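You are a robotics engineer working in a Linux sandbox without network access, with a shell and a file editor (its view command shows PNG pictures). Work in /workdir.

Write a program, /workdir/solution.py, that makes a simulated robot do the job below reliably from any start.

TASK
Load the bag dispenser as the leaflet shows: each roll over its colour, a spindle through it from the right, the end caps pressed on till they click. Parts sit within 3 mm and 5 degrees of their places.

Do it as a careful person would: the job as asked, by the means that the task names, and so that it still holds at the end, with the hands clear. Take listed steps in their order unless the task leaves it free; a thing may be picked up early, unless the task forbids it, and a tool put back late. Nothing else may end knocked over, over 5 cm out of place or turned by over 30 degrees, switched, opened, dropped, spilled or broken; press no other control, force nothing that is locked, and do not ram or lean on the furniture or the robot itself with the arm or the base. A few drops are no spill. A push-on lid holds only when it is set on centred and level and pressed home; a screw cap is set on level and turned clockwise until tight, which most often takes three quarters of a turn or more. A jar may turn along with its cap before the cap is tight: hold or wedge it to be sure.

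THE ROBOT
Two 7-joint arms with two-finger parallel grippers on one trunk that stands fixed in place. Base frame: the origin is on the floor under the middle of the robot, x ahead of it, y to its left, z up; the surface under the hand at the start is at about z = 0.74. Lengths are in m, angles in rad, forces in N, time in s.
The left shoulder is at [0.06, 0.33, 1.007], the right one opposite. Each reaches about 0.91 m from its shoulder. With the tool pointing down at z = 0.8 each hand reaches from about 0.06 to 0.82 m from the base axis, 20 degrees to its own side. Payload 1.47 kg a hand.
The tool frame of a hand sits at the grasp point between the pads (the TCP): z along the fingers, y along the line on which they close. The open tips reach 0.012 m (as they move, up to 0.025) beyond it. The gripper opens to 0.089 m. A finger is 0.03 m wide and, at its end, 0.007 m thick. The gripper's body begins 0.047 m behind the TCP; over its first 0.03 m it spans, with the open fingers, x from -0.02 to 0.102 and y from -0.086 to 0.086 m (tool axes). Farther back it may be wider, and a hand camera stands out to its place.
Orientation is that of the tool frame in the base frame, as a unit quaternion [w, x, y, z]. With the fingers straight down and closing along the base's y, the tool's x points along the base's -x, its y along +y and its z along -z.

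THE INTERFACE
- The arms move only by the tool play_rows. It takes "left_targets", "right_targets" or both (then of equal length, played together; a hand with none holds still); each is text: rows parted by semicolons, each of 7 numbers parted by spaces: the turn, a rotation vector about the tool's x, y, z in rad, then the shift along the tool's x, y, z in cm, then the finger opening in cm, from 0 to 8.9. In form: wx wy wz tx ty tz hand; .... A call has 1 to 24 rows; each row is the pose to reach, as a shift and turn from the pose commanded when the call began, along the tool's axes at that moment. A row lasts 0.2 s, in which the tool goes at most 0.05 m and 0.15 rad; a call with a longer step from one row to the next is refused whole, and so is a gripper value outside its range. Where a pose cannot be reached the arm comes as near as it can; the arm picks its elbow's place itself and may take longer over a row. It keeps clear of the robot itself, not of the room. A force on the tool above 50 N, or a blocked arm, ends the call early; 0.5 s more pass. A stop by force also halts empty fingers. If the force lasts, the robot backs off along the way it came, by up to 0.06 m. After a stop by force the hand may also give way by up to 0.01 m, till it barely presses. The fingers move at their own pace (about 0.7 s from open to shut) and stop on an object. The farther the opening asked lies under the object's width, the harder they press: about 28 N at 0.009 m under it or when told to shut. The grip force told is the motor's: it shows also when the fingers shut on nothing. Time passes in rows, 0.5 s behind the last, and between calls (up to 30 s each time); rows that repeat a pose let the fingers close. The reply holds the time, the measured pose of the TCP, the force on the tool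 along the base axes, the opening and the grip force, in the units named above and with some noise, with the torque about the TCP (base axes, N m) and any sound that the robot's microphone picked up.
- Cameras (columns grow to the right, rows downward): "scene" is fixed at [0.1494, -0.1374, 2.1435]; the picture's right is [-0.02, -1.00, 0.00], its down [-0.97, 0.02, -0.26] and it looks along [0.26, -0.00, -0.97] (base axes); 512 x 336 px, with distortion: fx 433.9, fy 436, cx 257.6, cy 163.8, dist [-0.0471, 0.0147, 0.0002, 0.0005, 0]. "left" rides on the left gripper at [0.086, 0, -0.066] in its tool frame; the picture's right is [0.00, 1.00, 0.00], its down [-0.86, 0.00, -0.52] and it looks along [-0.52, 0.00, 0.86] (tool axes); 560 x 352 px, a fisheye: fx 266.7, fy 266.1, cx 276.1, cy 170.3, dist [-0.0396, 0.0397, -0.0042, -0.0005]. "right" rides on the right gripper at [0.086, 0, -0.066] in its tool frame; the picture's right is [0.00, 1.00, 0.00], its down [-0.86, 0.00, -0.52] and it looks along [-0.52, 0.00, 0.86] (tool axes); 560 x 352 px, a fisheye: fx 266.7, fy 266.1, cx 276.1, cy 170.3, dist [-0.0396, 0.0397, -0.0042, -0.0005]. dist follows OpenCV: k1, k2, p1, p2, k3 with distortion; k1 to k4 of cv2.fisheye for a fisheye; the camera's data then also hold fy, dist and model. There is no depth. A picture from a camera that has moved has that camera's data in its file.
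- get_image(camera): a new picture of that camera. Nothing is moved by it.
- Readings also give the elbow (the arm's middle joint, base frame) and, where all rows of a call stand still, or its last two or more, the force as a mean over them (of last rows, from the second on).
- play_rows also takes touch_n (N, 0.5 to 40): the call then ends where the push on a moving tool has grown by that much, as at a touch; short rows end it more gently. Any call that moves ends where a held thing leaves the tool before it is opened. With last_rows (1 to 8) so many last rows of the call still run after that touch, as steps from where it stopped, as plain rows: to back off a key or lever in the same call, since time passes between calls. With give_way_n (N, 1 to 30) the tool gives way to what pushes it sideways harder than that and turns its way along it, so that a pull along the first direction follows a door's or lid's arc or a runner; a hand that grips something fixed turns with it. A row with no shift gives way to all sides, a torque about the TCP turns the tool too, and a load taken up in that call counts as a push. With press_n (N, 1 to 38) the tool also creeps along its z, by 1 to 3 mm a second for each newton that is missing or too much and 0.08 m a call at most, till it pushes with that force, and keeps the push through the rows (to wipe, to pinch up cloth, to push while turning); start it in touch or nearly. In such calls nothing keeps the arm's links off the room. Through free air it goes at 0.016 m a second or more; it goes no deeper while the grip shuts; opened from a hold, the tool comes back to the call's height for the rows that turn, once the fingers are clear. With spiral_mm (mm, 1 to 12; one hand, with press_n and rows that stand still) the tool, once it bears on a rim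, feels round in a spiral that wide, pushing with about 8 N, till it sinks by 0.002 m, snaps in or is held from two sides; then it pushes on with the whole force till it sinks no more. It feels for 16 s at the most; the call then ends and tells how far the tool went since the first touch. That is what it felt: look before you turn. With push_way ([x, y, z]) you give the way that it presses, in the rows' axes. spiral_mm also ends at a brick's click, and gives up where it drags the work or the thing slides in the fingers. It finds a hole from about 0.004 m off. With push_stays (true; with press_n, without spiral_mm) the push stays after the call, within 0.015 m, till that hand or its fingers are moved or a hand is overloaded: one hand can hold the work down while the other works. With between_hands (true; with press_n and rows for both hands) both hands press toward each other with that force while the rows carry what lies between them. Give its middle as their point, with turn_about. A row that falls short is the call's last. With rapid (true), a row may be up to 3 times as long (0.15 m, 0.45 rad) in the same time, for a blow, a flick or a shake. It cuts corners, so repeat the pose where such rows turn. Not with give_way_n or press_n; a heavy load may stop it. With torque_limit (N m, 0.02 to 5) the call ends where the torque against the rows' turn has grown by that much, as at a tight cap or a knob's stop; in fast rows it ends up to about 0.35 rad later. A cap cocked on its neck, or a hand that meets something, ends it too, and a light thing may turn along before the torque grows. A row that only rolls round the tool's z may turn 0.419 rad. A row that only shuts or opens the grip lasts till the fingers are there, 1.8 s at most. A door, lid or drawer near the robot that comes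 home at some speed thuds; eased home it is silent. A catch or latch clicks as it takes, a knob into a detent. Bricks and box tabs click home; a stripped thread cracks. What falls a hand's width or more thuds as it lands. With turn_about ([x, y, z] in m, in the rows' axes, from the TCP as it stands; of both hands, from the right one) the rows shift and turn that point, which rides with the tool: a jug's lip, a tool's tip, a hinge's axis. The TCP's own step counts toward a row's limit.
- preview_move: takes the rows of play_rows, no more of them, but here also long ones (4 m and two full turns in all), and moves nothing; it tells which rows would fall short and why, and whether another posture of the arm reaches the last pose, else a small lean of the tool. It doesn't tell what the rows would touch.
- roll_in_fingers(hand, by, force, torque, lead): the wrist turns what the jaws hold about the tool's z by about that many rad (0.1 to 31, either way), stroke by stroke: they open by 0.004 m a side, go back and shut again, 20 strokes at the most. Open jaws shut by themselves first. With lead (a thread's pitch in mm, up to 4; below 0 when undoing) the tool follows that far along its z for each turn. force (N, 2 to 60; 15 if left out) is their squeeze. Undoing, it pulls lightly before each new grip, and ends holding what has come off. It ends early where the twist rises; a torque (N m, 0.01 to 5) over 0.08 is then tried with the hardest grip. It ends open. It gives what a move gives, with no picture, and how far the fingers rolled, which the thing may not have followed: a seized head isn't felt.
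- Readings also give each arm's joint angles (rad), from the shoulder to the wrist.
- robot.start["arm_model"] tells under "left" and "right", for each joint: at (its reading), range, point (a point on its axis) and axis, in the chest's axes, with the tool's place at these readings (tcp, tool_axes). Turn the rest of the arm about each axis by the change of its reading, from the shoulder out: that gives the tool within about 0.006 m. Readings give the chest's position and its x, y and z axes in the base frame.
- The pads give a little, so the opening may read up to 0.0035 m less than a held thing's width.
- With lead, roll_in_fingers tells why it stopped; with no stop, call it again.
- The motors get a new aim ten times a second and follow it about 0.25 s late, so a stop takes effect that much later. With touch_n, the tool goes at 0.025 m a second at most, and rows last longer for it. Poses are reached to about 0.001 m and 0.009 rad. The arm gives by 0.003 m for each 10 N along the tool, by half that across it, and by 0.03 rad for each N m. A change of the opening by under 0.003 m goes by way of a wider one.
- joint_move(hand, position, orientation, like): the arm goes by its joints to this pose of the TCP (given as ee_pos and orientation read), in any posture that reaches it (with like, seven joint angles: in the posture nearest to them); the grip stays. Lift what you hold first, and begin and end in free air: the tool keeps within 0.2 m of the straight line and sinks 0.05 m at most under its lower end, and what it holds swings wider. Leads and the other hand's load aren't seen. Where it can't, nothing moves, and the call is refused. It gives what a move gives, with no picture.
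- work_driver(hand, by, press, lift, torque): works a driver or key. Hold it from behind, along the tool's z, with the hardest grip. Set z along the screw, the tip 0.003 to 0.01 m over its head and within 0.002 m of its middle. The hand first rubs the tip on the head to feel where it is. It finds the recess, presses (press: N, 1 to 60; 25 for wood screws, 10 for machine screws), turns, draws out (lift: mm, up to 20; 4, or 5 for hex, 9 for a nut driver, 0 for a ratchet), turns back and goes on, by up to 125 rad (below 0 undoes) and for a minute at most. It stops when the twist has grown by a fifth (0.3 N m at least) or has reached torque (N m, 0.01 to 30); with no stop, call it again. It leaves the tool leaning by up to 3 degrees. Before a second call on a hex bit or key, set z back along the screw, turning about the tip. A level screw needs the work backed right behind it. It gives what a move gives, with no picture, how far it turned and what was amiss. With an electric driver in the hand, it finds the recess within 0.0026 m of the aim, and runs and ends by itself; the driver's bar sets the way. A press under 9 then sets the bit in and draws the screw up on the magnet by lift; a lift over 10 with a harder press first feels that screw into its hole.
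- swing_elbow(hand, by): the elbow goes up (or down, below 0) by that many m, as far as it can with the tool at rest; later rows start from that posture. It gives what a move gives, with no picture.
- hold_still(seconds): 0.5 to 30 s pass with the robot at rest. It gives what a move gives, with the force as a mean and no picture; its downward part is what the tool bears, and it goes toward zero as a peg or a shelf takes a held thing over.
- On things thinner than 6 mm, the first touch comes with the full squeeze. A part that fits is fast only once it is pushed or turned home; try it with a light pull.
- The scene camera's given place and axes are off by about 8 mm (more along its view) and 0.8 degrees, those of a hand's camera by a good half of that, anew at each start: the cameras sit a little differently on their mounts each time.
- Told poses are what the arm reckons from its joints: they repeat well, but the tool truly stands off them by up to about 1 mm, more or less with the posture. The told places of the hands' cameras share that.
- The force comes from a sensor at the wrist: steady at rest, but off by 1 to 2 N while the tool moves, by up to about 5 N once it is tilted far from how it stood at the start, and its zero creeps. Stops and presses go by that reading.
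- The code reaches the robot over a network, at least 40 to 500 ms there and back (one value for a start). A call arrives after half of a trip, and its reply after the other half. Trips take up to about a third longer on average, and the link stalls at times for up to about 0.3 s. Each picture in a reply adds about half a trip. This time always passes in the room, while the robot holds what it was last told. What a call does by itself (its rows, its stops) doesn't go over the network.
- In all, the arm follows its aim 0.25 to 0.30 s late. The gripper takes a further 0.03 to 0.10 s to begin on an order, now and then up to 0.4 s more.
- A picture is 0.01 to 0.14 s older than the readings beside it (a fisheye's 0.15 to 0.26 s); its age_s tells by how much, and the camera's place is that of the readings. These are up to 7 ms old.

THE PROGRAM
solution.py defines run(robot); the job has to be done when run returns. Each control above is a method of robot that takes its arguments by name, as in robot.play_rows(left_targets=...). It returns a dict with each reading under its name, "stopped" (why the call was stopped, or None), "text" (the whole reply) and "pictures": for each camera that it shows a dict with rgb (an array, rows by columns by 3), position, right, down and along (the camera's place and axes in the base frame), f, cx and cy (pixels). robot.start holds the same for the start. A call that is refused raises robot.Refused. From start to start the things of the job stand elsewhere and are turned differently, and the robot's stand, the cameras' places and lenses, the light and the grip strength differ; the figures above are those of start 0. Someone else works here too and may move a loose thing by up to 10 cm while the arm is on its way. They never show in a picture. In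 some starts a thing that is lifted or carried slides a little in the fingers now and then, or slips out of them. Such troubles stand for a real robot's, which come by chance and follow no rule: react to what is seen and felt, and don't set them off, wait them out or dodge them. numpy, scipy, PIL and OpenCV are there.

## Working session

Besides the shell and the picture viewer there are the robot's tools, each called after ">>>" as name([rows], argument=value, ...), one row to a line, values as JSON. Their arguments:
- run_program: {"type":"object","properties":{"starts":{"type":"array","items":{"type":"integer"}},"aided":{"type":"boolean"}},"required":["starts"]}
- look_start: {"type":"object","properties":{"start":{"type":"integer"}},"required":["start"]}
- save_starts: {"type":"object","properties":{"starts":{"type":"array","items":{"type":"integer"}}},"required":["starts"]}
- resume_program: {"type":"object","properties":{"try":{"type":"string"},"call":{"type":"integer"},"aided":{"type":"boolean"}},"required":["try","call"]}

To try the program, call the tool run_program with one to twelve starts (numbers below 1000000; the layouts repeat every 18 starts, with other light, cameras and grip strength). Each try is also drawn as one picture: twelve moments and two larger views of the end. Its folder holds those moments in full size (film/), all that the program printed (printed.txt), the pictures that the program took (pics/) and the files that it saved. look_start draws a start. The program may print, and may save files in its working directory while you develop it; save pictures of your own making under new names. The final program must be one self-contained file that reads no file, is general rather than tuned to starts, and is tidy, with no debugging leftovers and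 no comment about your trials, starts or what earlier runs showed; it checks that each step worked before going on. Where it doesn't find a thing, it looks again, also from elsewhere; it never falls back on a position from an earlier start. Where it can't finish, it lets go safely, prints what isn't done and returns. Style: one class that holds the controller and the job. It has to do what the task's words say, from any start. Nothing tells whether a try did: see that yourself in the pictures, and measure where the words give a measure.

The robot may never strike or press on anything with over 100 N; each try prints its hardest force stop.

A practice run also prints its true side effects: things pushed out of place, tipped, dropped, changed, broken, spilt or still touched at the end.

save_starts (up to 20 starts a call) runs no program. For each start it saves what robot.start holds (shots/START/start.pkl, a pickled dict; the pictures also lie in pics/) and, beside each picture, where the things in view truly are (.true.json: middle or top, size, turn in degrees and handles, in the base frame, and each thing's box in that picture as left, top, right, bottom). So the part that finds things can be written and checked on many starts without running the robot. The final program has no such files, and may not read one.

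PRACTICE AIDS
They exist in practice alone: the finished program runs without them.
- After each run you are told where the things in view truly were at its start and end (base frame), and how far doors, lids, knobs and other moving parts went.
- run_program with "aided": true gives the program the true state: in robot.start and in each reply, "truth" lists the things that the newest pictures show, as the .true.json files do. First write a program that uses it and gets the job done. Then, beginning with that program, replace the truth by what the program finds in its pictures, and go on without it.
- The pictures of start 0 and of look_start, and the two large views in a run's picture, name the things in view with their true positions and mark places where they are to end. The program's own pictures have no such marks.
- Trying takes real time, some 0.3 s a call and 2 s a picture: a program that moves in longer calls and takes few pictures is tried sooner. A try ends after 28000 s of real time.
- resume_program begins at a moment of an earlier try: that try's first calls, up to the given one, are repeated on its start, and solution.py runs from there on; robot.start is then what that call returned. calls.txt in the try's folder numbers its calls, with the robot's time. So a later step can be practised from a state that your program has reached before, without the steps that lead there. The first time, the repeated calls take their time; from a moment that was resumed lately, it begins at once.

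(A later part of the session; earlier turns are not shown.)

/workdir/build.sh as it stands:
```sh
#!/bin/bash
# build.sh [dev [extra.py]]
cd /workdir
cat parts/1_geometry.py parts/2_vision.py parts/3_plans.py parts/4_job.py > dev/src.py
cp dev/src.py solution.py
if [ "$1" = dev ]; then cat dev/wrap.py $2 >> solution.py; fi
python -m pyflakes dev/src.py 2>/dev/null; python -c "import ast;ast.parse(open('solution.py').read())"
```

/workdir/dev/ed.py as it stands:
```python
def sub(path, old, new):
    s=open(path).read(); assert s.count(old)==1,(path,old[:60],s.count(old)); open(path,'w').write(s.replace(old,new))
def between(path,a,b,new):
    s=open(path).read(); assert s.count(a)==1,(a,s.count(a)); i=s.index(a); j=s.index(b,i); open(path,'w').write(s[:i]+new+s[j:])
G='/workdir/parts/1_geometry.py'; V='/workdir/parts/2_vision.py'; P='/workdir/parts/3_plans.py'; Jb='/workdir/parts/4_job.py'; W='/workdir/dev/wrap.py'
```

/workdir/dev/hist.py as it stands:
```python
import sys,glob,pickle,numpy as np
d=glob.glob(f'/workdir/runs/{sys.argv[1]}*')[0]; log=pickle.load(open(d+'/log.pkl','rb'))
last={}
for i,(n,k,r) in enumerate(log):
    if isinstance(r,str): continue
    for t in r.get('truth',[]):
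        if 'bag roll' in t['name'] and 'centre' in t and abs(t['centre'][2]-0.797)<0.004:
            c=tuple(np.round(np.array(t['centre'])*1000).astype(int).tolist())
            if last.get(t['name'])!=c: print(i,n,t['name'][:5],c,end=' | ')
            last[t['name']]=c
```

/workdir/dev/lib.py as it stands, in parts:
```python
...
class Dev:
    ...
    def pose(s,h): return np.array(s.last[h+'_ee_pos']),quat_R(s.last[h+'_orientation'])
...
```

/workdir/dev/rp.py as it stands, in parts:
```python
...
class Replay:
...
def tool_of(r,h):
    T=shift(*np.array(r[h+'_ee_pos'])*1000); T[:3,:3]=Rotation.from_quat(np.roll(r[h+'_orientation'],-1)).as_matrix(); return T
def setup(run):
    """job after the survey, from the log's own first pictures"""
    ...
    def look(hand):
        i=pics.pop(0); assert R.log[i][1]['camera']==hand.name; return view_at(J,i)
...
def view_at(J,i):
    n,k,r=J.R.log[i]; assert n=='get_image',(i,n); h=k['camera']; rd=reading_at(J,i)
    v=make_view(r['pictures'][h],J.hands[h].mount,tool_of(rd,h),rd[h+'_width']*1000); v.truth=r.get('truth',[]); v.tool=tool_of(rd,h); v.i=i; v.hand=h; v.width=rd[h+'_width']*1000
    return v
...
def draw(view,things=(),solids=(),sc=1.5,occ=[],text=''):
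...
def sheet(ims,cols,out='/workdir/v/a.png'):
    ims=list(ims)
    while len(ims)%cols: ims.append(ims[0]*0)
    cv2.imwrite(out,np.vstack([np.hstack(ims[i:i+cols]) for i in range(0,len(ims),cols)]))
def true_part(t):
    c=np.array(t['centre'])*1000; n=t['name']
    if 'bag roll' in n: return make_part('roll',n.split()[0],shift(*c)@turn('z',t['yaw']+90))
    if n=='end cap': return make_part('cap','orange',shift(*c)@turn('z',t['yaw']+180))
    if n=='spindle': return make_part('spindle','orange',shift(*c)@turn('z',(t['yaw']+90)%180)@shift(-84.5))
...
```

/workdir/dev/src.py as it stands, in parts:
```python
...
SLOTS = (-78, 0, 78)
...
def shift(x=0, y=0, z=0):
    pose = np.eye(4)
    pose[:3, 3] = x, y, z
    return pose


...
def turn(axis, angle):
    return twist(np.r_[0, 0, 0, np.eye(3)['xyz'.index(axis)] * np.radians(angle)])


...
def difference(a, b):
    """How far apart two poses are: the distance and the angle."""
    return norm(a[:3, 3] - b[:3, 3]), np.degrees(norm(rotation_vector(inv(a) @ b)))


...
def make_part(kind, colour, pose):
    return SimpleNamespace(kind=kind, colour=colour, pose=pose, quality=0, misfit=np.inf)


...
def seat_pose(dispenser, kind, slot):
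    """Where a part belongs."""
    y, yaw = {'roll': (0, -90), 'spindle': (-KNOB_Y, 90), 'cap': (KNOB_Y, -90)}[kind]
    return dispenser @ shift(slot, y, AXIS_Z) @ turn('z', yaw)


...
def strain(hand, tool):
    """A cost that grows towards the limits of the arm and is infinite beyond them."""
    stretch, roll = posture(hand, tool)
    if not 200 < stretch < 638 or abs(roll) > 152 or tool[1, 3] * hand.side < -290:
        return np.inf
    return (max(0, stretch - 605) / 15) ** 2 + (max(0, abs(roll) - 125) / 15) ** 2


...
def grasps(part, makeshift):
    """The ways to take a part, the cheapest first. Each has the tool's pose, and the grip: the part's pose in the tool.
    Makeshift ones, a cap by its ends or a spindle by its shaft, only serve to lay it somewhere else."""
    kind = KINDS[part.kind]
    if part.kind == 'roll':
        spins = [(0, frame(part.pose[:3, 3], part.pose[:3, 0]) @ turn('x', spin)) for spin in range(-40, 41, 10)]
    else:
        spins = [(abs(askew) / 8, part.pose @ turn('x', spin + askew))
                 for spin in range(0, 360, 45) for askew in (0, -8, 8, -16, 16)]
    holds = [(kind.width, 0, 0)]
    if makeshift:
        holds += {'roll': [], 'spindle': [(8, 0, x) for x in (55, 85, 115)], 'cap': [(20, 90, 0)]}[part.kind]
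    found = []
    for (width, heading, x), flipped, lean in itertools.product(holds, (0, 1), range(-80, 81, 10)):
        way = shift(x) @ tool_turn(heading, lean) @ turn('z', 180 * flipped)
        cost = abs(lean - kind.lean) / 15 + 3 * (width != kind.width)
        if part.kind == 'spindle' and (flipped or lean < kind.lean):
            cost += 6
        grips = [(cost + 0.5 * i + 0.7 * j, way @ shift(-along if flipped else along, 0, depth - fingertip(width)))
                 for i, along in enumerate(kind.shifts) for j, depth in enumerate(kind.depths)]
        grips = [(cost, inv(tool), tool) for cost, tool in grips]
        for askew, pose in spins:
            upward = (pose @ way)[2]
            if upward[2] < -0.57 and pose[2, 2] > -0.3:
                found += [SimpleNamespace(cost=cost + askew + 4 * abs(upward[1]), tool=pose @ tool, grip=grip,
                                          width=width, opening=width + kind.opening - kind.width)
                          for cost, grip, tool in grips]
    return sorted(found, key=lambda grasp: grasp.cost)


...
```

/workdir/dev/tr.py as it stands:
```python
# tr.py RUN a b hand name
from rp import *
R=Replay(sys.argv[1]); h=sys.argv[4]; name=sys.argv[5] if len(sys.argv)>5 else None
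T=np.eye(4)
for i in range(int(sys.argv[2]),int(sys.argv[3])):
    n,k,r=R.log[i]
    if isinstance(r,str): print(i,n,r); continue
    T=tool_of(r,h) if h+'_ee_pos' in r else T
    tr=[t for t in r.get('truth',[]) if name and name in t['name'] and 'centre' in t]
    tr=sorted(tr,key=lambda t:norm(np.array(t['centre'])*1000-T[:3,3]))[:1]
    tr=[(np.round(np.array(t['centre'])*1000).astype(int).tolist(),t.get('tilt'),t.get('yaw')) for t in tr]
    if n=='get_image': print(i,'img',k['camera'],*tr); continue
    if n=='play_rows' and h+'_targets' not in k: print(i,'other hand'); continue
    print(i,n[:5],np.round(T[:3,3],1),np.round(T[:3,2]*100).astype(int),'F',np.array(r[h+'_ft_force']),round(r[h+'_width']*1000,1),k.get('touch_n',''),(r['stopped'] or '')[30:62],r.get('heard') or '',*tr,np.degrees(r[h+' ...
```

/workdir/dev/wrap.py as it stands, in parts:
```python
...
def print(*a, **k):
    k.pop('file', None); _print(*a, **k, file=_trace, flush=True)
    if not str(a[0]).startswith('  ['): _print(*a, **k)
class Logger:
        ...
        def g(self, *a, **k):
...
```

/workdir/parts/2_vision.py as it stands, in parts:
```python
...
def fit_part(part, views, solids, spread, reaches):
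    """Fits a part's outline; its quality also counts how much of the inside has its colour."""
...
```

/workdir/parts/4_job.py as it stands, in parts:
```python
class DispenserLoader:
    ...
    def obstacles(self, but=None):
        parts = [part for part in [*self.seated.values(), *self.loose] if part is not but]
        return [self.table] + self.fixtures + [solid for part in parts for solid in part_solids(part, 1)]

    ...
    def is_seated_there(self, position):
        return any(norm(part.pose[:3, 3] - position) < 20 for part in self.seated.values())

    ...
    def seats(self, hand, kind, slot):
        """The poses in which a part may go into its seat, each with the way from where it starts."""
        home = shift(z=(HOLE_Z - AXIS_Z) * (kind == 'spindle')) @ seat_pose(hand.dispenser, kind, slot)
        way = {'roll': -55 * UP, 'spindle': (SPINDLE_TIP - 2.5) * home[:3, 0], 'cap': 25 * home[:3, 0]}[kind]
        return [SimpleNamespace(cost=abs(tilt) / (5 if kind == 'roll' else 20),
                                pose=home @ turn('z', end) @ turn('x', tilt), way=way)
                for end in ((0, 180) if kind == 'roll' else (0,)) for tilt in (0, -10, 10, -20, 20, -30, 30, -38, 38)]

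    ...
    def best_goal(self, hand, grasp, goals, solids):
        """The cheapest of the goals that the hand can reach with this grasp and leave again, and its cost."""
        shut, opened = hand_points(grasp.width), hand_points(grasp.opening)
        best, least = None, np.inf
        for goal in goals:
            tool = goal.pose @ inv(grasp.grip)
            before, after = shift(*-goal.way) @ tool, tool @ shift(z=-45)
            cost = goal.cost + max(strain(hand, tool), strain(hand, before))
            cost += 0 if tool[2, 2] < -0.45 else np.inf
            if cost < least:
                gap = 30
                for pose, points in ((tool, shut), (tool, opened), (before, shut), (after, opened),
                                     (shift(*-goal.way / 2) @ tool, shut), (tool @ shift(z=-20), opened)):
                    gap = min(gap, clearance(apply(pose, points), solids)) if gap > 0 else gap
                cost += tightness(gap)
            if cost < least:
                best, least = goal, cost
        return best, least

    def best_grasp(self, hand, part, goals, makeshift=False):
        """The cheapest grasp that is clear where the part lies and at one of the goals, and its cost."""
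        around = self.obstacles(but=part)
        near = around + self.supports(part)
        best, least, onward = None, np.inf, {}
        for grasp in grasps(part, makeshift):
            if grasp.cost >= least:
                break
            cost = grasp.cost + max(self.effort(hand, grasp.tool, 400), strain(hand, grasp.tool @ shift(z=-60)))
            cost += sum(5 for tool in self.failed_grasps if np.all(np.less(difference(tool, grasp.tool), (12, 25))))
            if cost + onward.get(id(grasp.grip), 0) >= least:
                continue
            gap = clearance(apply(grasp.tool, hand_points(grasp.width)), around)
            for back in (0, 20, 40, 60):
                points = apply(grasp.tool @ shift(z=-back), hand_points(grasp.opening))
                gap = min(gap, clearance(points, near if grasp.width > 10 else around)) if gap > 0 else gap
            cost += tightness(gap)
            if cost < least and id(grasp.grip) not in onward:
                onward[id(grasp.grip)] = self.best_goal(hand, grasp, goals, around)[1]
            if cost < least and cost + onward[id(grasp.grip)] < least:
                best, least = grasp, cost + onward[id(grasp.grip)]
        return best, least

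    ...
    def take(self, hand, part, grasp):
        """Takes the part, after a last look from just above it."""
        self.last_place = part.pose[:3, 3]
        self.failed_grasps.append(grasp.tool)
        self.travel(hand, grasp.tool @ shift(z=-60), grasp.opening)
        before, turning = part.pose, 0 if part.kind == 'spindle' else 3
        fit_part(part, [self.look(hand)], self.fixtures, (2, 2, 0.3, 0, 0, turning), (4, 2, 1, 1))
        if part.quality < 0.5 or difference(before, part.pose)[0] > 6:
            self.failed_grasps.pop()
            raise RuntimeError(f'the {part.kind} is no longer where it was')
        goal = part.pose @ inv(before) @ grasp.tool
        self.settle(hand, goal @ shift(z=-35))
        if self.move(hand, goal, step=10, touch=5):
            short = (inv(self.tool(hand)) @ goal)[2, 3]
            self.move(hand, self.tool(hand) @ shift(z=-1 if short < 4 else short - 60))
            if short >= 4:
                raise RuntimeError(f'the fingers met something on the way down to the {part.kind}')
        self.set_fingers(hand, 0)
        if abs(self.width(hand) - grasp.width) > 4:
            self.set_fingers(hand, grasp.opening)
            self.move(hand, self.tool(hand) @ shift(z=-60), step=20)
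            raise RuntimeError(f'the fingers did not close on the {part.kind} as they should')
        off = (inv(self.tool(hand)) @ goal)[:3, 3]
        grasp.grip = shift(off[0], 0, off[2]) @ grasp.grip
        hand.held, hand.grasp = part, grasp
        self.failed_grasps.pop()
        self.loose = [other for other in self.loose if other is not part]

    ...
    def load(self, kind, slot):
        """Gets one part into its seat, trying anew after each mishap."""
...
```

```bash
cd /workdir/dev && for s in 39 40 41 42; do python hist.py 015_start$s | tr '|' '\n' | grep blue | tail -8 | tr '\n' '|'; echo; done; python tr.py 015_start40 48 62 left blue;  python tr.py 015_start39 48 62 left blue
```

```text
 53 play_rows blue  (637, -175, 797) | 54 play_rows blue  (635, -175, 800) | 55 play_rows blue  (637, -175, 797) | 56 play_rows blue  (638, -174, 797) | 57 play_rows blue  (638, -175, 798) | 58 play_rows blue  (638, -176, 797) | 60 play_rows blue  (639, -176, 797) | 61 play_rows blue  (641, -176, 797) |
 50 play_rows blue  (691, -175, 799) | 51 play_rows blue  (688, -175, 798) | 52 play_rows blue  (684, -174, 800) | 53 play_rows blue  (688, -175, 797) | 54 play_rows blue  (688, -175, 798) | 56 play_rows blue  (688, -175, 797) | 58 play_rows blue  (689, -175, 797) | 59 play_rows blue  (691, -175, 797) |
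 50 play_rows blue  (687, -175, 799) | 51 play_rows blue  (691, -176, 800) | 52 play_rows blue  (687, -174, 799) | 53 play_rows blue  (685, -174, 799) | 54 play_rows blue  (688, -174, 798) | 55 play_rows blue  (688, -175, 798) | 56 play_rows blue  (689, -175, 797) | 58 play_rows blue  (690, -175, 797) |
 515 play_rows blue  (690, -175, 799) | 516 play_rows blue  (691, -175, 799) | 517 play_rows blue  (690, -173, 798) | 518 play_rows blue  (685, -174, 799) | 519 play_rows blue  (688, -174, 798) | 521 play_rows blue  (688, -175, 798) | 522 play_rows blue  (689, -175, 797) | 524 play_rows blue  (690, -175, 797) |
48 play_ [ 686.3 -171.3  810.2] [ 13 -64 -76] F [ 0.3  0.2 -1. ] 47.4 3 the force on the tool changed by  ([689, -179, 799], 90, 180.0) 
49 play_ [ 685.8 -167.7  810.5] [ 13 -64 -76] F [ 0.2 -0.2 -1.1] 47.4    ([688, -175, 799], 90, 180.0) 
50 play_ [ 688.9 -167.4  810.4] [ 13 -64 -76] F [-0.1 -0.3 -1.1] 47.4 3 the force on the tool changed by  ([691, -175, 799], 90, 180.0) 
51 play_ [ 685.6 -167.5  809.5] [ 13 -64 -76] F [ 0.1 -0.1 -1.1] 47.4    ([688, -175, 798], 90, 180.0) 
52 play_ [ 682.1 -167.3  811.4] [ 13 -64 -76] F [ 0.5 -0.2 -0.6] 47.4 3 the force on the tool changed by  ([684, -174, 800], 90, 180.0) 
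53 play_ [ 685.5 -167.6  808.6] [ 13 -64 -76] F [-0.1 -0.1 -1.2] 47.4    ([688, -175, 797], 90, 180.0) 
54 play_ [ 685.5 -167.6  808.9] [ 13 -64 -76] F [-0.1 -0.1 -1.3] 47.4    ([688, -175, 798], 90, 180.0) 
55 play_ [ 685.7 -167.6  809.3] [ 13 -64 -76] F [-0.2 -0.1 -1.2] 47.4    ([688, -175, 798], 90, 180.0) 
56 play_ [ 685.9 -168.   808.6] [ 14 -64 -76] F [0.1 0.  4.2] 47.4 8   ([688, -175, 797], 90, 180.0) 
57 play_ [ 685.9 -167.9  808.6] [ 14 -64 -76] F [-0.1  0.   0.2] 47.4    ([688, -175, 797], 90, -180.0) 
58 play_ [ 685.9 -168.   808.6] [ 14 -63 -76] F [ 0.2 -0.3  0.4] 49.6    ([689, -175, 797], 90, 180.0) 
59 play_ [ 685.9 -168.   808.6] [ 14 -63 -76] F [ 0.1 -0.2  0.4] 63.7    ([691, -175, 797], 90, -180.0) 
60 play_ [ 677.  -130.3  854. ] [ 14 -63 -76] F [0.2 0.1 0.1] 63.7    ([691, -175, 797], 90, -180.0) 
61 play_ [ 640.4 -135.4  905.5] [ 39 -31 -87] F [-0.1 -0.1  0. ] 89.0    ([691, -175, 797], 90, -180.0) 
48 play_ [ 634.6 -164.2  816.3] [ 16 -34 -93] F [ 0.3 -0.5 -1.4] 47.4 3 the force on the tool changed by  ([637, -171, 799], 90, -180.0) 
49 play_ [ 636.3 -168.5  815.4] [ 16 -34 -93] F [ 0.3  0.  -1.2] 47.4    ([639, -175, 798], 90, 180.0) 
50 play_ [ 637.  -172.3  815.6] [ 16 -34 -93] F [ 0.3  0.5 -1.2] 47.4 3 the force on the tool changed by  ([640, -179, 799], 90, 180.0) 
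51 play_ [ 634.1 -168.4  816. ] [ 16 -34 -93] F [ 0.3  0.2 -1.3] 47.4    ([637, -175, 799], 90, 180.0) 
52 play_ [ 638.8 -168.8  817.3] [ 16 -34 -93] F [-0.5 -0.1 -0.5] 47.4 3 the force on the tool changed by  ([642, -175, 800], 90, -180.0) 
53 play_ [ 634.4 -168.3  814.5] [ 16 -34 -93] F [ 0.  -0.2 -0.7] 47.4    ([637, -175, 797], 90, 180.0) 
54 play_ [ 631.6 -168.   816.7] [ 17 -34 -92] F [ 1.4 -0.3 -0.9] 47.4 3 the force on the tool changed by  ([635, -175, 800], 90, 179.0) 
55 play_ [ 634.5 -167.9  814.5] [ 16 -34 -93] F [ 0.  -0.1  0.1] 47.4    ([637, -175, 797], 90, 180.0) 
56 play_ [ 634.7 -167.6  814.5] [ 16 -34 -93] F [ 0.1 -0.1  0. ] 47.4    ([638, -174, 797], 90, 180.0) 
57 play_ [ 635.5 -168.3  814.6] [ 16 -34 -93] F [ 0.   0.4 -1.3] 47.4    ([638, -175, 798], 90, 180.0) 
58 play_ [ 635.5 -168.8  814.4] [ 16 -34 -93] F [ 0.4 -0.5  5.1] 47.4 8   ([638, -176, 797], 90, 180.0) 
59 play_ [ 635.5 -168.8  814.4] [ 16 -34 -93] F [0.  0.4 0.8] 47.4    ([638, -176, 797], 90, 180.0) 
60 play_ [ 635.4 -168.6  813.1] [ 16 -34 -93] F [0.2 0.  0. ] 49.6    ([639, -176, 797], 90, 180.0) 
61 play_ [ 635.4 -168.6  813.1] [ 16 -34 -93] F [ 0.1  0.  -0.1] 63.6    ([641, -176, 797], 90, 180.0) 
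```

```bash
cd /workdir/dev && cat > drift.py <<'EOF'
from rp import *
for d in sorted(glob.glob('/workdir/runs/01[0-9]*')):
    try: log=pickle.load(open(d+'/log.pkl','rb'))
    except Exception: continue
    out=[]; g=None; prev=89
    for i,(n,k,r) in enumerate(log):
        if n!='play_rows' or isinstance(r,str) or 'left_targets' not in k: continue
        w=r['left_width']*1000; T=tool_of(r,'left')
        def roll(j):
            tr=[t for t in log[j][2].get('truth',[]) if 'bag roll' in t['name'] and 'centre' in t]
            if not tr: return None
            t=min(tr,key=lambda t:norm(np.array(t['centre'])*1000-T[:3,3])); return np.round(np.array(t['centre'])*1000).astype(int)
        if prev>60 and 44<w<49: g=np.degrees(np.arcsin(T[2,1]))
        if 44<prev<49 and 49<w<52 and g is not None and roll(i-1) is not None and roll(i+2) is not None:
            e=np.degrees(np.arcsin(T[2,1])); s=np.sign(T[0,1])
            out.append(f"g{g*s:+.0f} net{(e-g)*s:+.0f} d{roll(i+2)[0]-roll(i-1)[0]:+d}")
        prev=w
    print(d[-11:],' | '.join(out))
EOF
python drift.py
```

```text
010_start21 g+0 net+10 d+3 | g-0 net+0 d+1 | g-0 net+0 d+1 | g-0 net+0 d+0 | g-0 net+0 d+0 | g+10 net-10 d-2 | g-0 net-0 d+0 | g-0 net-0 d+0 | g+0 net-0 d+0 | g-0 net-0 d+0
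010_start22 g+0 net+10 d+2 | g+10 net+0 d+1 | g-0 net+0 d+0 | g+0 net-0 d+0 | g-0 net+0 d+0 | g+0 net-0 d+0
010_start23 g-0 net+10 d+1 | g+10 net-0 d+2 | g+10 net-0 d+0 | g-0 net+0 d+0 | g+0 net+0 d+0
010_start24 g-0 net+11 d+2 | g+10 net-0 d+2 | g+10 net+0 d+1 | g+0 net+0 d+0 | g+0 net+0 d-1 | g+0 net-0 d+0
011_start21 
012_start21 
013_start25 g-0 net+1 d+0 | g-0 net-0 d+0 | g+0 net-0 d+0
013_start26 g-0 net+0 d+0 | g-0 net+0 d+0 | g-0 net-0 d+0
013_start27 g+0 net-0 d+0 | g-0 net+0 d+0 | g+0 net+0 d-1
013_start28 g-0 net+0 d+0 | g-0 net+0 d+0 | g+0 net-0 d+0
013_start29 g-0 net+0 d+0 | g+0 net-0 d+0 | g+0 net+0 d+1
014_start30 g-0 net+10 d+3 | g+0 net+0 d+1 | g+10 net-10 d-2 | g+0 net-0 d+0 | g+10 net+0 d+0
014_start31 g+0 net+10 d+2 | g+0 net-0 d+0 | g+0 net-0 d+0
014_start32 g+0 net+0 d+0 | g+0 net-0 d+0 | g-0 net-0 d+0
014_start33 g-0 net+0 d+0 | g+0 net+0 d+0 | g-0 net+0 d+0
014_start34 g+0 net+0 d+0
014_start35 g+0 net+0 d+0 | g-0 net+0 d+0 | g+0 net-0 d+0
014_start36 g-0 net+0 d+0 | g-0 net-0 d+0 | g-0 net+0 d+0
015_start30 g+0 net+10 d+2 | g+0 net+1 d+0 | g+10 net-10 d-2 | g+10 net+0 d+1 | g+10 net-0 d+1
015_start32 g+0 net-0 d+0 | g+0 net+0 d+0 | g-0 net-0 d+0
015_start37 g-0 net+0 d+0 | g+0 net-0 d-1 | g+0 net-0 d+0
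015_start38 g-0 net+0 d+0 | g-0 net-0 d+0 | g-0 net+0 d+0
015_start39 g+0 net+10 d+3 | g+0 net-0 d+0 | g+0 net+0 d+0
015_start40 g+0 net+10 d+3 | g+0 net-0 d+0 | g-0 net-0 d-1
015_start41 g-0 net+10 d+1 | g+0 net-0 d+0 | g-0 net+0 d+0
015_start42 g-0 net+10 d+2 | g+0 net+0 d+1 | g-0 net+1 d+0 | g+10 net-0 d+2 | g+10 net-0 d+1
```

```bash
cd /workdir/dev && cat > t31.py <<'EOF'
from rp import *
ims=[]
for run,i,c in (('015_start42',479,(690.4,-176.5)),('015_start40',1502,(690.4,-176.5))):
    J=setup(run); v=view_at(J,i)
    part=make_part('roll','blue',shift(*c,797)@turn('z',-90)); b=part.pose.copy()
    fit_part(part,[v],J.fixtures,(2,2,0.3,0,0,3),(4,2,1,1)); print(part.quality,part.pose[:3,3],difference(b,part.pose))
    ims.append(draw(v,[part],occ=J.fixtures,sc=1.4))
sheet(ims,2)
EOF
python t31.py; sed -n 100,215p ../parts/2_vision.py
```

```text
0 [ 691.47 -176.75  797.11] (np.float64(1.103614585937526), np.float64(2.1461631041437372))
0 [ 690.22 -176.85  797.11] (np.float64(0.4047500681731466), np.float64(3.3966887402897905))

def ring(x, radius, count):
    angles = (np.arange(count) + 0.5) * 2 * np.pi / count
    return np.c_[np.full(count, x), radius * np.cos(angles), radius * np.sin(angles)]


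def edges_of(thing, eye):
    """Points on the edges of a thing's colour, the edges' directions, and the way out of the colour."""
    if thing.kind == 'dispenser':
        rim = [((side * 20, along * 38, 0), (0, 1, 0), (side, 0, 0))
               for side in (-1, 1) for along in np.linspace(-0.85, 0.85, 10)]
        rim += [((along * 20, side * 38, 0), (1, 0, 0), (0, side, 0))
                for side in (-1, 1) for along in np.linspace(-0.75, 0.75, 6)]
        points, directions, outward = np.tile(np.swapaxes(rim, 0, 1), (1, len(SLOTS), 1))
        return points + np.repeat([(slot, 0, LABEL_Z) for slot in SLOTS], len(rim), 0), directions, outward
    kind = KINDS[thing.kind]
    corners = np.vstack([ring(x, half / np.cos(np.pi / kind.sides), kind.sides) for x, half in kind.profile])
    sight = (corners - eye) @ frame(eye, -eye, (0.31, 0.52, 0.79))[:3, :3]
    flat = sight[:, 1:] / sight[:, :1]
    hull = cv2.convexHull(flat.astype(np.float32), returnPoints=False)[:, 0]
    hull = np.r_[hull, hull[0]]
    run = np.r_[0, np.cumsum(norm(np.diff(flat[hull], axis=0), axis=1))]
    where = np.interp((np.arange(80) + 0.5) / 80 * run[-1], run, np.arange(len(hull)))
    directions = np.diff(corners[hull], axis=0)[where.astype(int)]
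    points = corners[hull][where.astype(int)] + directions * (where % 1)[:, None]
    if thing.kind != 'roll':
        return points, unit(directions), unit(points)
    # The band's edges, and the rim of a black roll's end, which shines when it is seen at a flat angle.
    end, radius = kind.profile[-1]
    rims = [(x, kind.width / 2, -np.sign(x)) for x in (-BAND, BAND)]
    if thing.colour == 'black' and 0.05 < (abs(eye[0]) - end) / norm(eye[1:]) < 0.4:
        rims.append((np.sign(eye[0]) * end, radius, np.sign(eye[0])))
    rim = np.vstack([ring(x, half, 40) for x, half, _ in rims])
    outward = np.repeat([(side, 0, 0) for *_, side in rims], 40, 0)
    facing = (unit(eye - rim) * unit(rim * (0, 1, 1))).sum(1) > 0.35
    coloured = abs(points[:, 0]) > BAND + 3
    return (np.vstack([points[coloured], rim[facing]]),
            unit(np.vstack([directions[coloured], np.cross(rim[facing], (1, 0, 0))])),
            unit(np.vstack([points[coloured], outward[facing]])))


def measure_edges(thing, view, solids, reach):
    """How many pixels off each visible edge point the picture has its edge (nan if it has none), and how
    that changes with the poses of the thing and of the camera."""
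    relative = inv(view.pose) @ thing.pose
    points, directions, outward = edges_of(thing, inv(relative)[:3, 3])
    seen = visible(view, apply(thing.pose, points), solids)
    points, local = points[seen], apply(relative, points[seen])
    pixels = lens(view, local)
    slopes = np.stack([lens(view, local + step) - pixels for step in np.eye(3) * 0.01], -1) / 0.01
    along = unit(np.einsum('nij,nj->ni', slopes, directions[seen] @ relative[:3, :3].T))
    across = along[:, ::-1] * (1, -1)
    across *= np.sign(np.einsum('ni,nij,nj->n', across, slopes, outward[seen] @ relative[:3, :3].T))[:, None]
    scale = view.focal[0] / norm(relative[:3, 3])
    reach = max(2.5, reach * scale)
    offsets = np.arange(-reach - 2, reach + 2, 0.25)
    lines = pixels[:, None] + across[:, None] * offsets[:, None]
    if ('contrast', thing.colour) not in view.layers:
        view.layers['contrast', thing.colour] = view.rgb @ CONTRAST[thing.colour]
    profiles = np.mean([sample(view.layers['contrast', thing.colour], lines + along[:, None] * k)
                        for k in (-1, 0, 1)], 0)
    drop = -4 * ndimage.gaussian_filter1d(profiles, 3, axis=1, order=1, mode='nearest')
    peaks = (drop == ndimage.maximum_filter1d(drop, 7, axis=1)) & (drop > 0.025) & (abs(offsets) < reach)
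    strength = peaks * in_picture(view, lines) * drop * (1 - 0.5 * (offsets / reach) ** 2)
    gaps = np.where(strength.max(1) > 0, offsets[strength.argmax(1)], np.nan)
    pull = np.einsum('ni,nij->nj', across, slopes)
    own = pull @ relative[:3, :3]
    change = np.c_[own, np.cross(points, own), -pull, -np.cross(local, pull), np.ones(len(pull))]
    return SimpleNamespace(gaps=gaps, change=change, soft=np.full(len(gaps), max(0.6, reach / 5)), share=seen.mean(),
                           close=abs(gaps) < 1 + 0.4 * scale)


def fit_edges(thing, views, solids, spread, reaches, mount_spread=np.zeros(6)):
    """Moves the thing (and the camera on its mount) till its edges lie on those in the views.

    The spreads say how far off the shifts and turns may be, the reaches how far to look for edges in each round.
    Sets the thing's quality, the share of its edges that the views confirm, and returns the mount's correction.
    """
    to_rad = np.r_[1, 1, 1, np.radians((1, 1, 1))]
    spread = np.r_[spread * to_rad, mount_spread * to_rad, 0.5]
    total, correction = np.zeros(13), np.eye(4)
    for reach in reaches:
        edges = [measure_edges(thing, view, solids, reach) for view in views]
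        gaps, change, soft = (np.concatenate([getattr(e, k) for e in edges]) for k in ('gaps', 'change', 'soft'))
        found = np.isfinite(gaps)
        gaps, change, soft = gaps[found] - total[12] * spread[12], change[found] * spread, soft[found]
        step = np.zeros(13)
        for softer in (4, 2, 1, 1, 1):
            weights = 1 / (soft ** 2 + ((gaps - change @ step) / softer) ** 2) / 3
            step = np.linalg.solve(change.T * weights @ change + np.eye(13), change.T * weights @ gaps - total)
        total += step
        thing.pose = thing.pose @ twist((step * spread)[:6])
        correction = correction @ twist((step * spread)[6:12])
        for view in views:
            view.pose = view.pose @ twist((step * spread)[6:12])
    enough = max(e.share for e in edges) > 0.3
    thing.quality = np.concatenate([e.close for e in edges]).mean() if enough else 0
    thing.misfit = np.fmin(abs(np.concatenate([e.gaps for e in edges]) - total[12] * spread[12]), 2).mean() if enough else 2
    return correction


def fit_part(part, views, solids, spread, reaches):
    """Fits a part's outline; its quality also counts how much of the inside has its colour."""
    fit_edges(part, views, solids, spread, reaches)
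    places = (-58, -46, -34, 34, 46, 58) if part.kind == 'roll' else (-5, 0, 5)
    points = np.vstack([ring(x, KINDS[part.kind].width / 2, 16) for x in places])
    shown = []
    for view in views:
        eye = apply(inv(part.pose), view.pose[:3, 3])
        facing = apply(part.pose, points[(unit(eye - points) * unit(points * (0, 1, 1))).sum(1) > 0.25])
        shown += list(sample(colour_mask(view, part.colour), project(view, facing[visible(view, facing, solids)])))
    part.quality *= min(1, np.mean(shown) / 0.65) if shown else 1
    return part


def fit_near(part, guesses, views, solids, spread):
```

View /workdir/v/a.png

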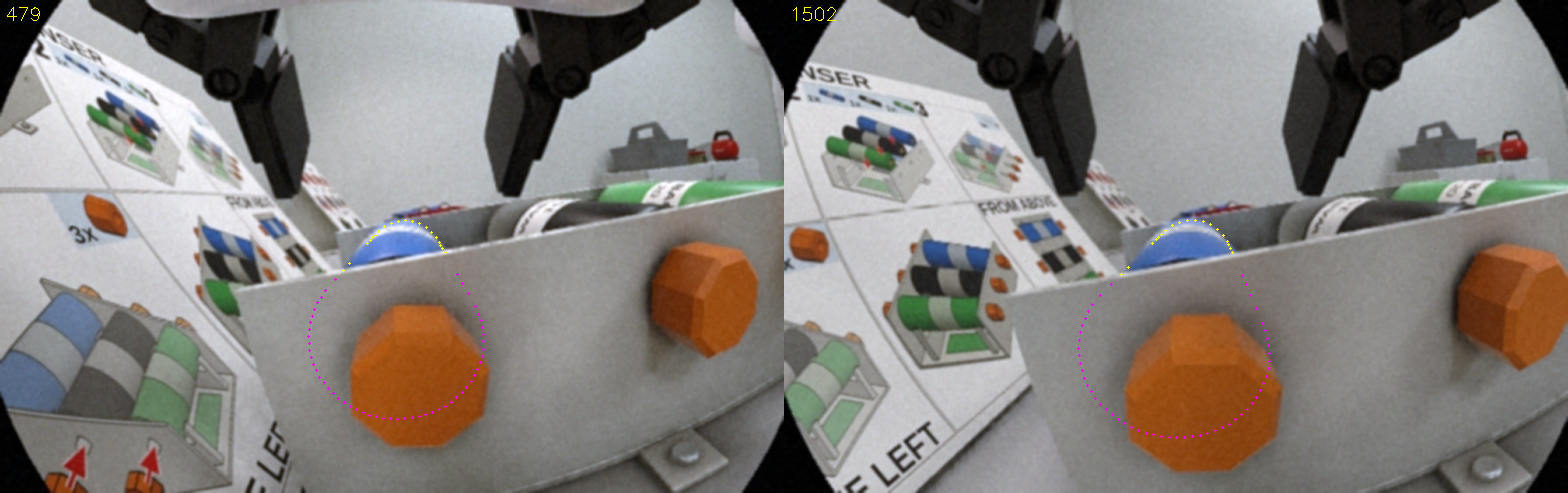

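```bash
cd /workdir/dev && cat > e23.py <<'EOF'
from ed import *
sub(P, """                found += [SimpleNamespace(cost=cost + askew + 4 * abs(upward[1]), tool=pose @ tool, grip=grip,
                                          width=width, opening=width + kind.opening - kind.width)
""", """                found += [SimpleNamespace(cost=cost + askew + 4 * abs(upward[1]), tool=pose @ tool, grip=grip,
                                          width=width, opening=width + kind.opening - kind.width,
                                          tilt=pose[2, 1] if part.kind == 'roll' else None)
""")
sub(P, """    Makeshift ones, a cap by its ends or a spindle by its shaft, only serve to lay it somewhere else.\"\"\"
""", """    Makeshift ones, a cap by its ends or a spindle by its shaft, only serve to lay it somewhere else.
    A roll should keep its tilt round its own axis, since it rolls back to the side that it lay on.\"\"\"
""")
between(Jb, "        for goal in goals:\n            tool = goal.pose @ inv(grasp.grip)", "            cost += 0 if tool[2, 2]", """        costs = [goal.cost + (0 if grasp.tilt is None else 35 * abs(goal.pose[2, 1] - grasp.tilt)) for goal in goals]
        for cost, goal in sorted(zip(costs, goals), key=lambda option: option[0]):
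            if cost >= least:
                break
            tool = goal.pose @ inv(grasp.grip)
            before, after = shift(*-goal.way) @ tool, tool @ shift(z=-45)
            cost += max(strain(hand, tool), strain(hand, before))
""")
sub(Jb, """            if cost + onward.get(id(grasp.grip), 0) >= least:
""", """            hold = id(grasp.grip), grasp.tilt
            if cost + onward.get(hold, 0) >= least:
""")
sub(Jb, """            if cost < least and id(grasp.grip) not in onward:
                onward[id(grasp.grip)] = self.best_goal(hand, grasp, goals, around)[1]
            if cost < least and cost + onward[id(grasp.grip)] < least:
                best, least = grasp, cost + onward[id(grasp.grip)]
""", """            if cost < least and hold not in onward:
                onward[hold] = self.best_goal(hand, grasp, goals, around)[1]
            if cost < least and cost + onward[hold] < least:
                best, least = grasp, cost + onward[hold]
""")
sub(Jb, "cost=abs(tilt) / (5 if kind == 'roll' else 20),\n                                pose=", "cost=abs(tilt) / 20, pose=")
sub(Jb, """        fit_part(part, [self.look(hand)], self.fixtures, (2, 2, 0.3, 0, 0, turning), (4, 2, 1, 1))
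        if part.quality < 0.5 or difference(before, part.pose)[0] > 6:
            self.failed_grasps.pop()
            raise RuntimeError(f'the {part.kind} is no longer where it was')
""", """        if not self.is_seated_there(before[:3, 3]):
            fit_part(part, [self.look(hand)], self.fixtures, (2, 2, 0.3, 0, 0, turning), (4, 2, 1, 1))
            if part.quality < 0.5 or difference(before, part.pose)[0] > 6:
                self.failed_grasps.pop()
                raise RuntimeError(f'the {part.kind} is no longer where it was')
""")
EOF
python e23.py && cd .. && ./build.sh dev && cd dev && cat > t32.py <<'EOF'
# planner over the logged layouts
from rp import *
import os
for d in sorted(glob.glob('/workdir/runs/01[345]*')):
    run=os.path.basename(d)
    if run in('015_start30','015_start32'): continue
    J=setup(run); T={}
    for l in J.R.log[:40]:
        if isinstance(l[2],str): continue
        for t in l[2].get('truth',[]):
            if 'bag roll' in t['name'] and 'centre' in t: T.setdefault(t['name'].split()[0],t)
    J.loose=[true_part(t) for t in T.values()]; out=[]
    for slot in SLOTS[::-1]:
        c=J.colours[slot]; part=next(p for p in J.loose if p.colour==c); h=J.hands['left']
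        for hh in J.hands.values(): hh.aim=J.tool(hh)
        t=time.process_time(); g,cost=J.best_grasp(h,part,J.seats(h,'roll',slot)); t=time.process_time()-t
        if g:
            goal=J.best_goal(h,g,J.seats(h,'roll',slot),J.obstacles(but=part))[0]; Tt=goal.pose@inv(g.grip)
            out.append(f"{c} c{cost:.1f} tilt {np.degrees(np.arcsin(g.tilt)):.0f}>{np.degrees(np.arcsin(goal.pose[2,1])):.0f} z{np.round(Tt[:3,2]*100).astype(int)} {t:.1f}s")
        else: out.append(c+' none')
        J.loose=[p for p in J.loose if p is not part]; J.seated['roll',slot]=make_part('roll',c,seat_pose(J.dispenser,'roll',slot))
    print(run,' | '.join(out))
EOF
python t32.py
```

```text
013_start25 blue c2.5 tilt 0>0 z[  0 -34 -94] 1.1s | black c0.2 tilt 0>0 z[   0    0 -100] 0.1s | green c0.1 tilt 0>0 z[   0    0 -100] 0.1s
013_start26 blue c2.5 tilt 0>0 z[  0 -34 -94] 1.1s | black c0.2 tilt 0>0 z[   0    0 -100] 0.0s | green c0.1 tilt 0>0 z[   0    0 -100] 0.0s
013_start27 blue c2.6 tilt 0>0 z[  0 -34 -94] 1.2s | black c0.6 tilt 0>0 z[   0    0 -100] 0.0s | green c0.2 tilt 0>0 z[   0    0 -100] 0.0s
013_start28 blue c4.4 tilt 0>0 z[  0 -64 -77] 4.9s | black c1.7 tilt 0>0 z[  0 -17 -98] 0.3s | green c0.2 tilt 0>0 z[   0    0 -100] 0.1s
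013_start29 blue c2.5 tilt 0>0 z[  0 -34 -94] 1.1s | black c0.2 tilt 0>0 z[   0    0 -100] 0.0s | green c0.1 tilt 0>0 z[   0    0 -100] 0.0s
014_start30 blue c6.9 tilt -10>-10 z[ 14 -64 -75] 6.6s | black c2.7 tilt 0>0 z[  0 -50 -87] 1.7s | green c3.0 tilt -10>-10 z[ 17   0 -98] 0.1s
014_start31 blue c6.6 tilt -10>-10 z[ 13 -64 -75] 7.7s | black c2.8 tilt 0>0 z[  0 -50 -87] 1.4s | green c0.9 tilt 0>0 z[   0    0 -100] 0.1s
014_start32 blue c2.6 tilt 0>0 z[  0 -34 -94] 1.5s | black c0.2 tilt 0>0 z[   0    0 -100] 0.0s | green c0.1 tilt 0>0 z[   0    0 -100] 0.0s
014_start33 blue c3.1 tilt 0>0 z[  0 -50 -87] 2.4s | black c0.5 tilt 0>0 z[   0    0 -100] 0.0s | green c0.9 tilt 0>0 z[  0 -17 -98] 0.1s
014_start34 blue c2.7 tilt 0>0 z[  0 -34 -94] 1.4s | black c0.3 tilt 0>0 z[   0    0 -100] 0.0s | green c0.2 tilt 0>0 z[   0    0 -100] 0.0s
014_start35 blue c1.3 tilt 0>0 z[  0 -17 -98] 0.2s | black c0.2 tilt 0>0 z[   0    0 -100] 0.0s | green c0.2 tilt 0>0 z[   0    0 -100] 0.1s
014_start36 blue c3.3 tilt 0>0 z[  0 -64 -77] 2.9s | black c0.9 tilt 0>0 z[  0 -17 -98] 0.2s | green c0.1 tilt 0>0 z[   0    0 -100] 0.0s
015_start37 blue c1.0 tilt 0>0 z[  0 -17 -98] 0.2s | black c0.7 tilt 0>0 z[   0    0 -100] 0.3s | green c0.2 tilt 0>0 z[   0    0 -100] 0.1s
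015_start38 blue c3.4 tilt 0>0 z[  0 -64 -77] 3.0s | black c1.0 tilt 0>0 z[  0 -17 -98] 0.2s | green c0.2 tilt 0>0 z[   0    0 -100] 0.0s
015_start39 blue c3.5 tilt 0>0 z[  0 -64 -77] 3.0s | black c1.0 tilt 0>0 z[  0 -17 -98] 0.2s | green c1.7 tilt 0>0 z[  0 -17 -98] 0.1s
015_start40 blue c6.3 tilt 10>10 z[ 13 -64 -75] 9.5s | black c2.7 tilt 0>0 z[  0 -50 -87] 1.5s | green c0.9 tilt 0>0 z[   0    0 -100] 0.2s
015_start41 blue c6.1 tilt 10>10 z[ 14 -64 -75] 8.5s | black c2.7 tilt 0>0 z[  0 -50 -87] 1.2s | green c0.8 tilt 0>0 z[   0    0 -100] 0.1s
015_start42 blue c6.5 tilt 10>10 z[ 14 -64 -75] 8.5s | black c2.8 tilt 0>0 z[  0 -50 -87] 1.1s | green c0.9 tilt 0>0 z[  0 -17 -98] 0.1s
```

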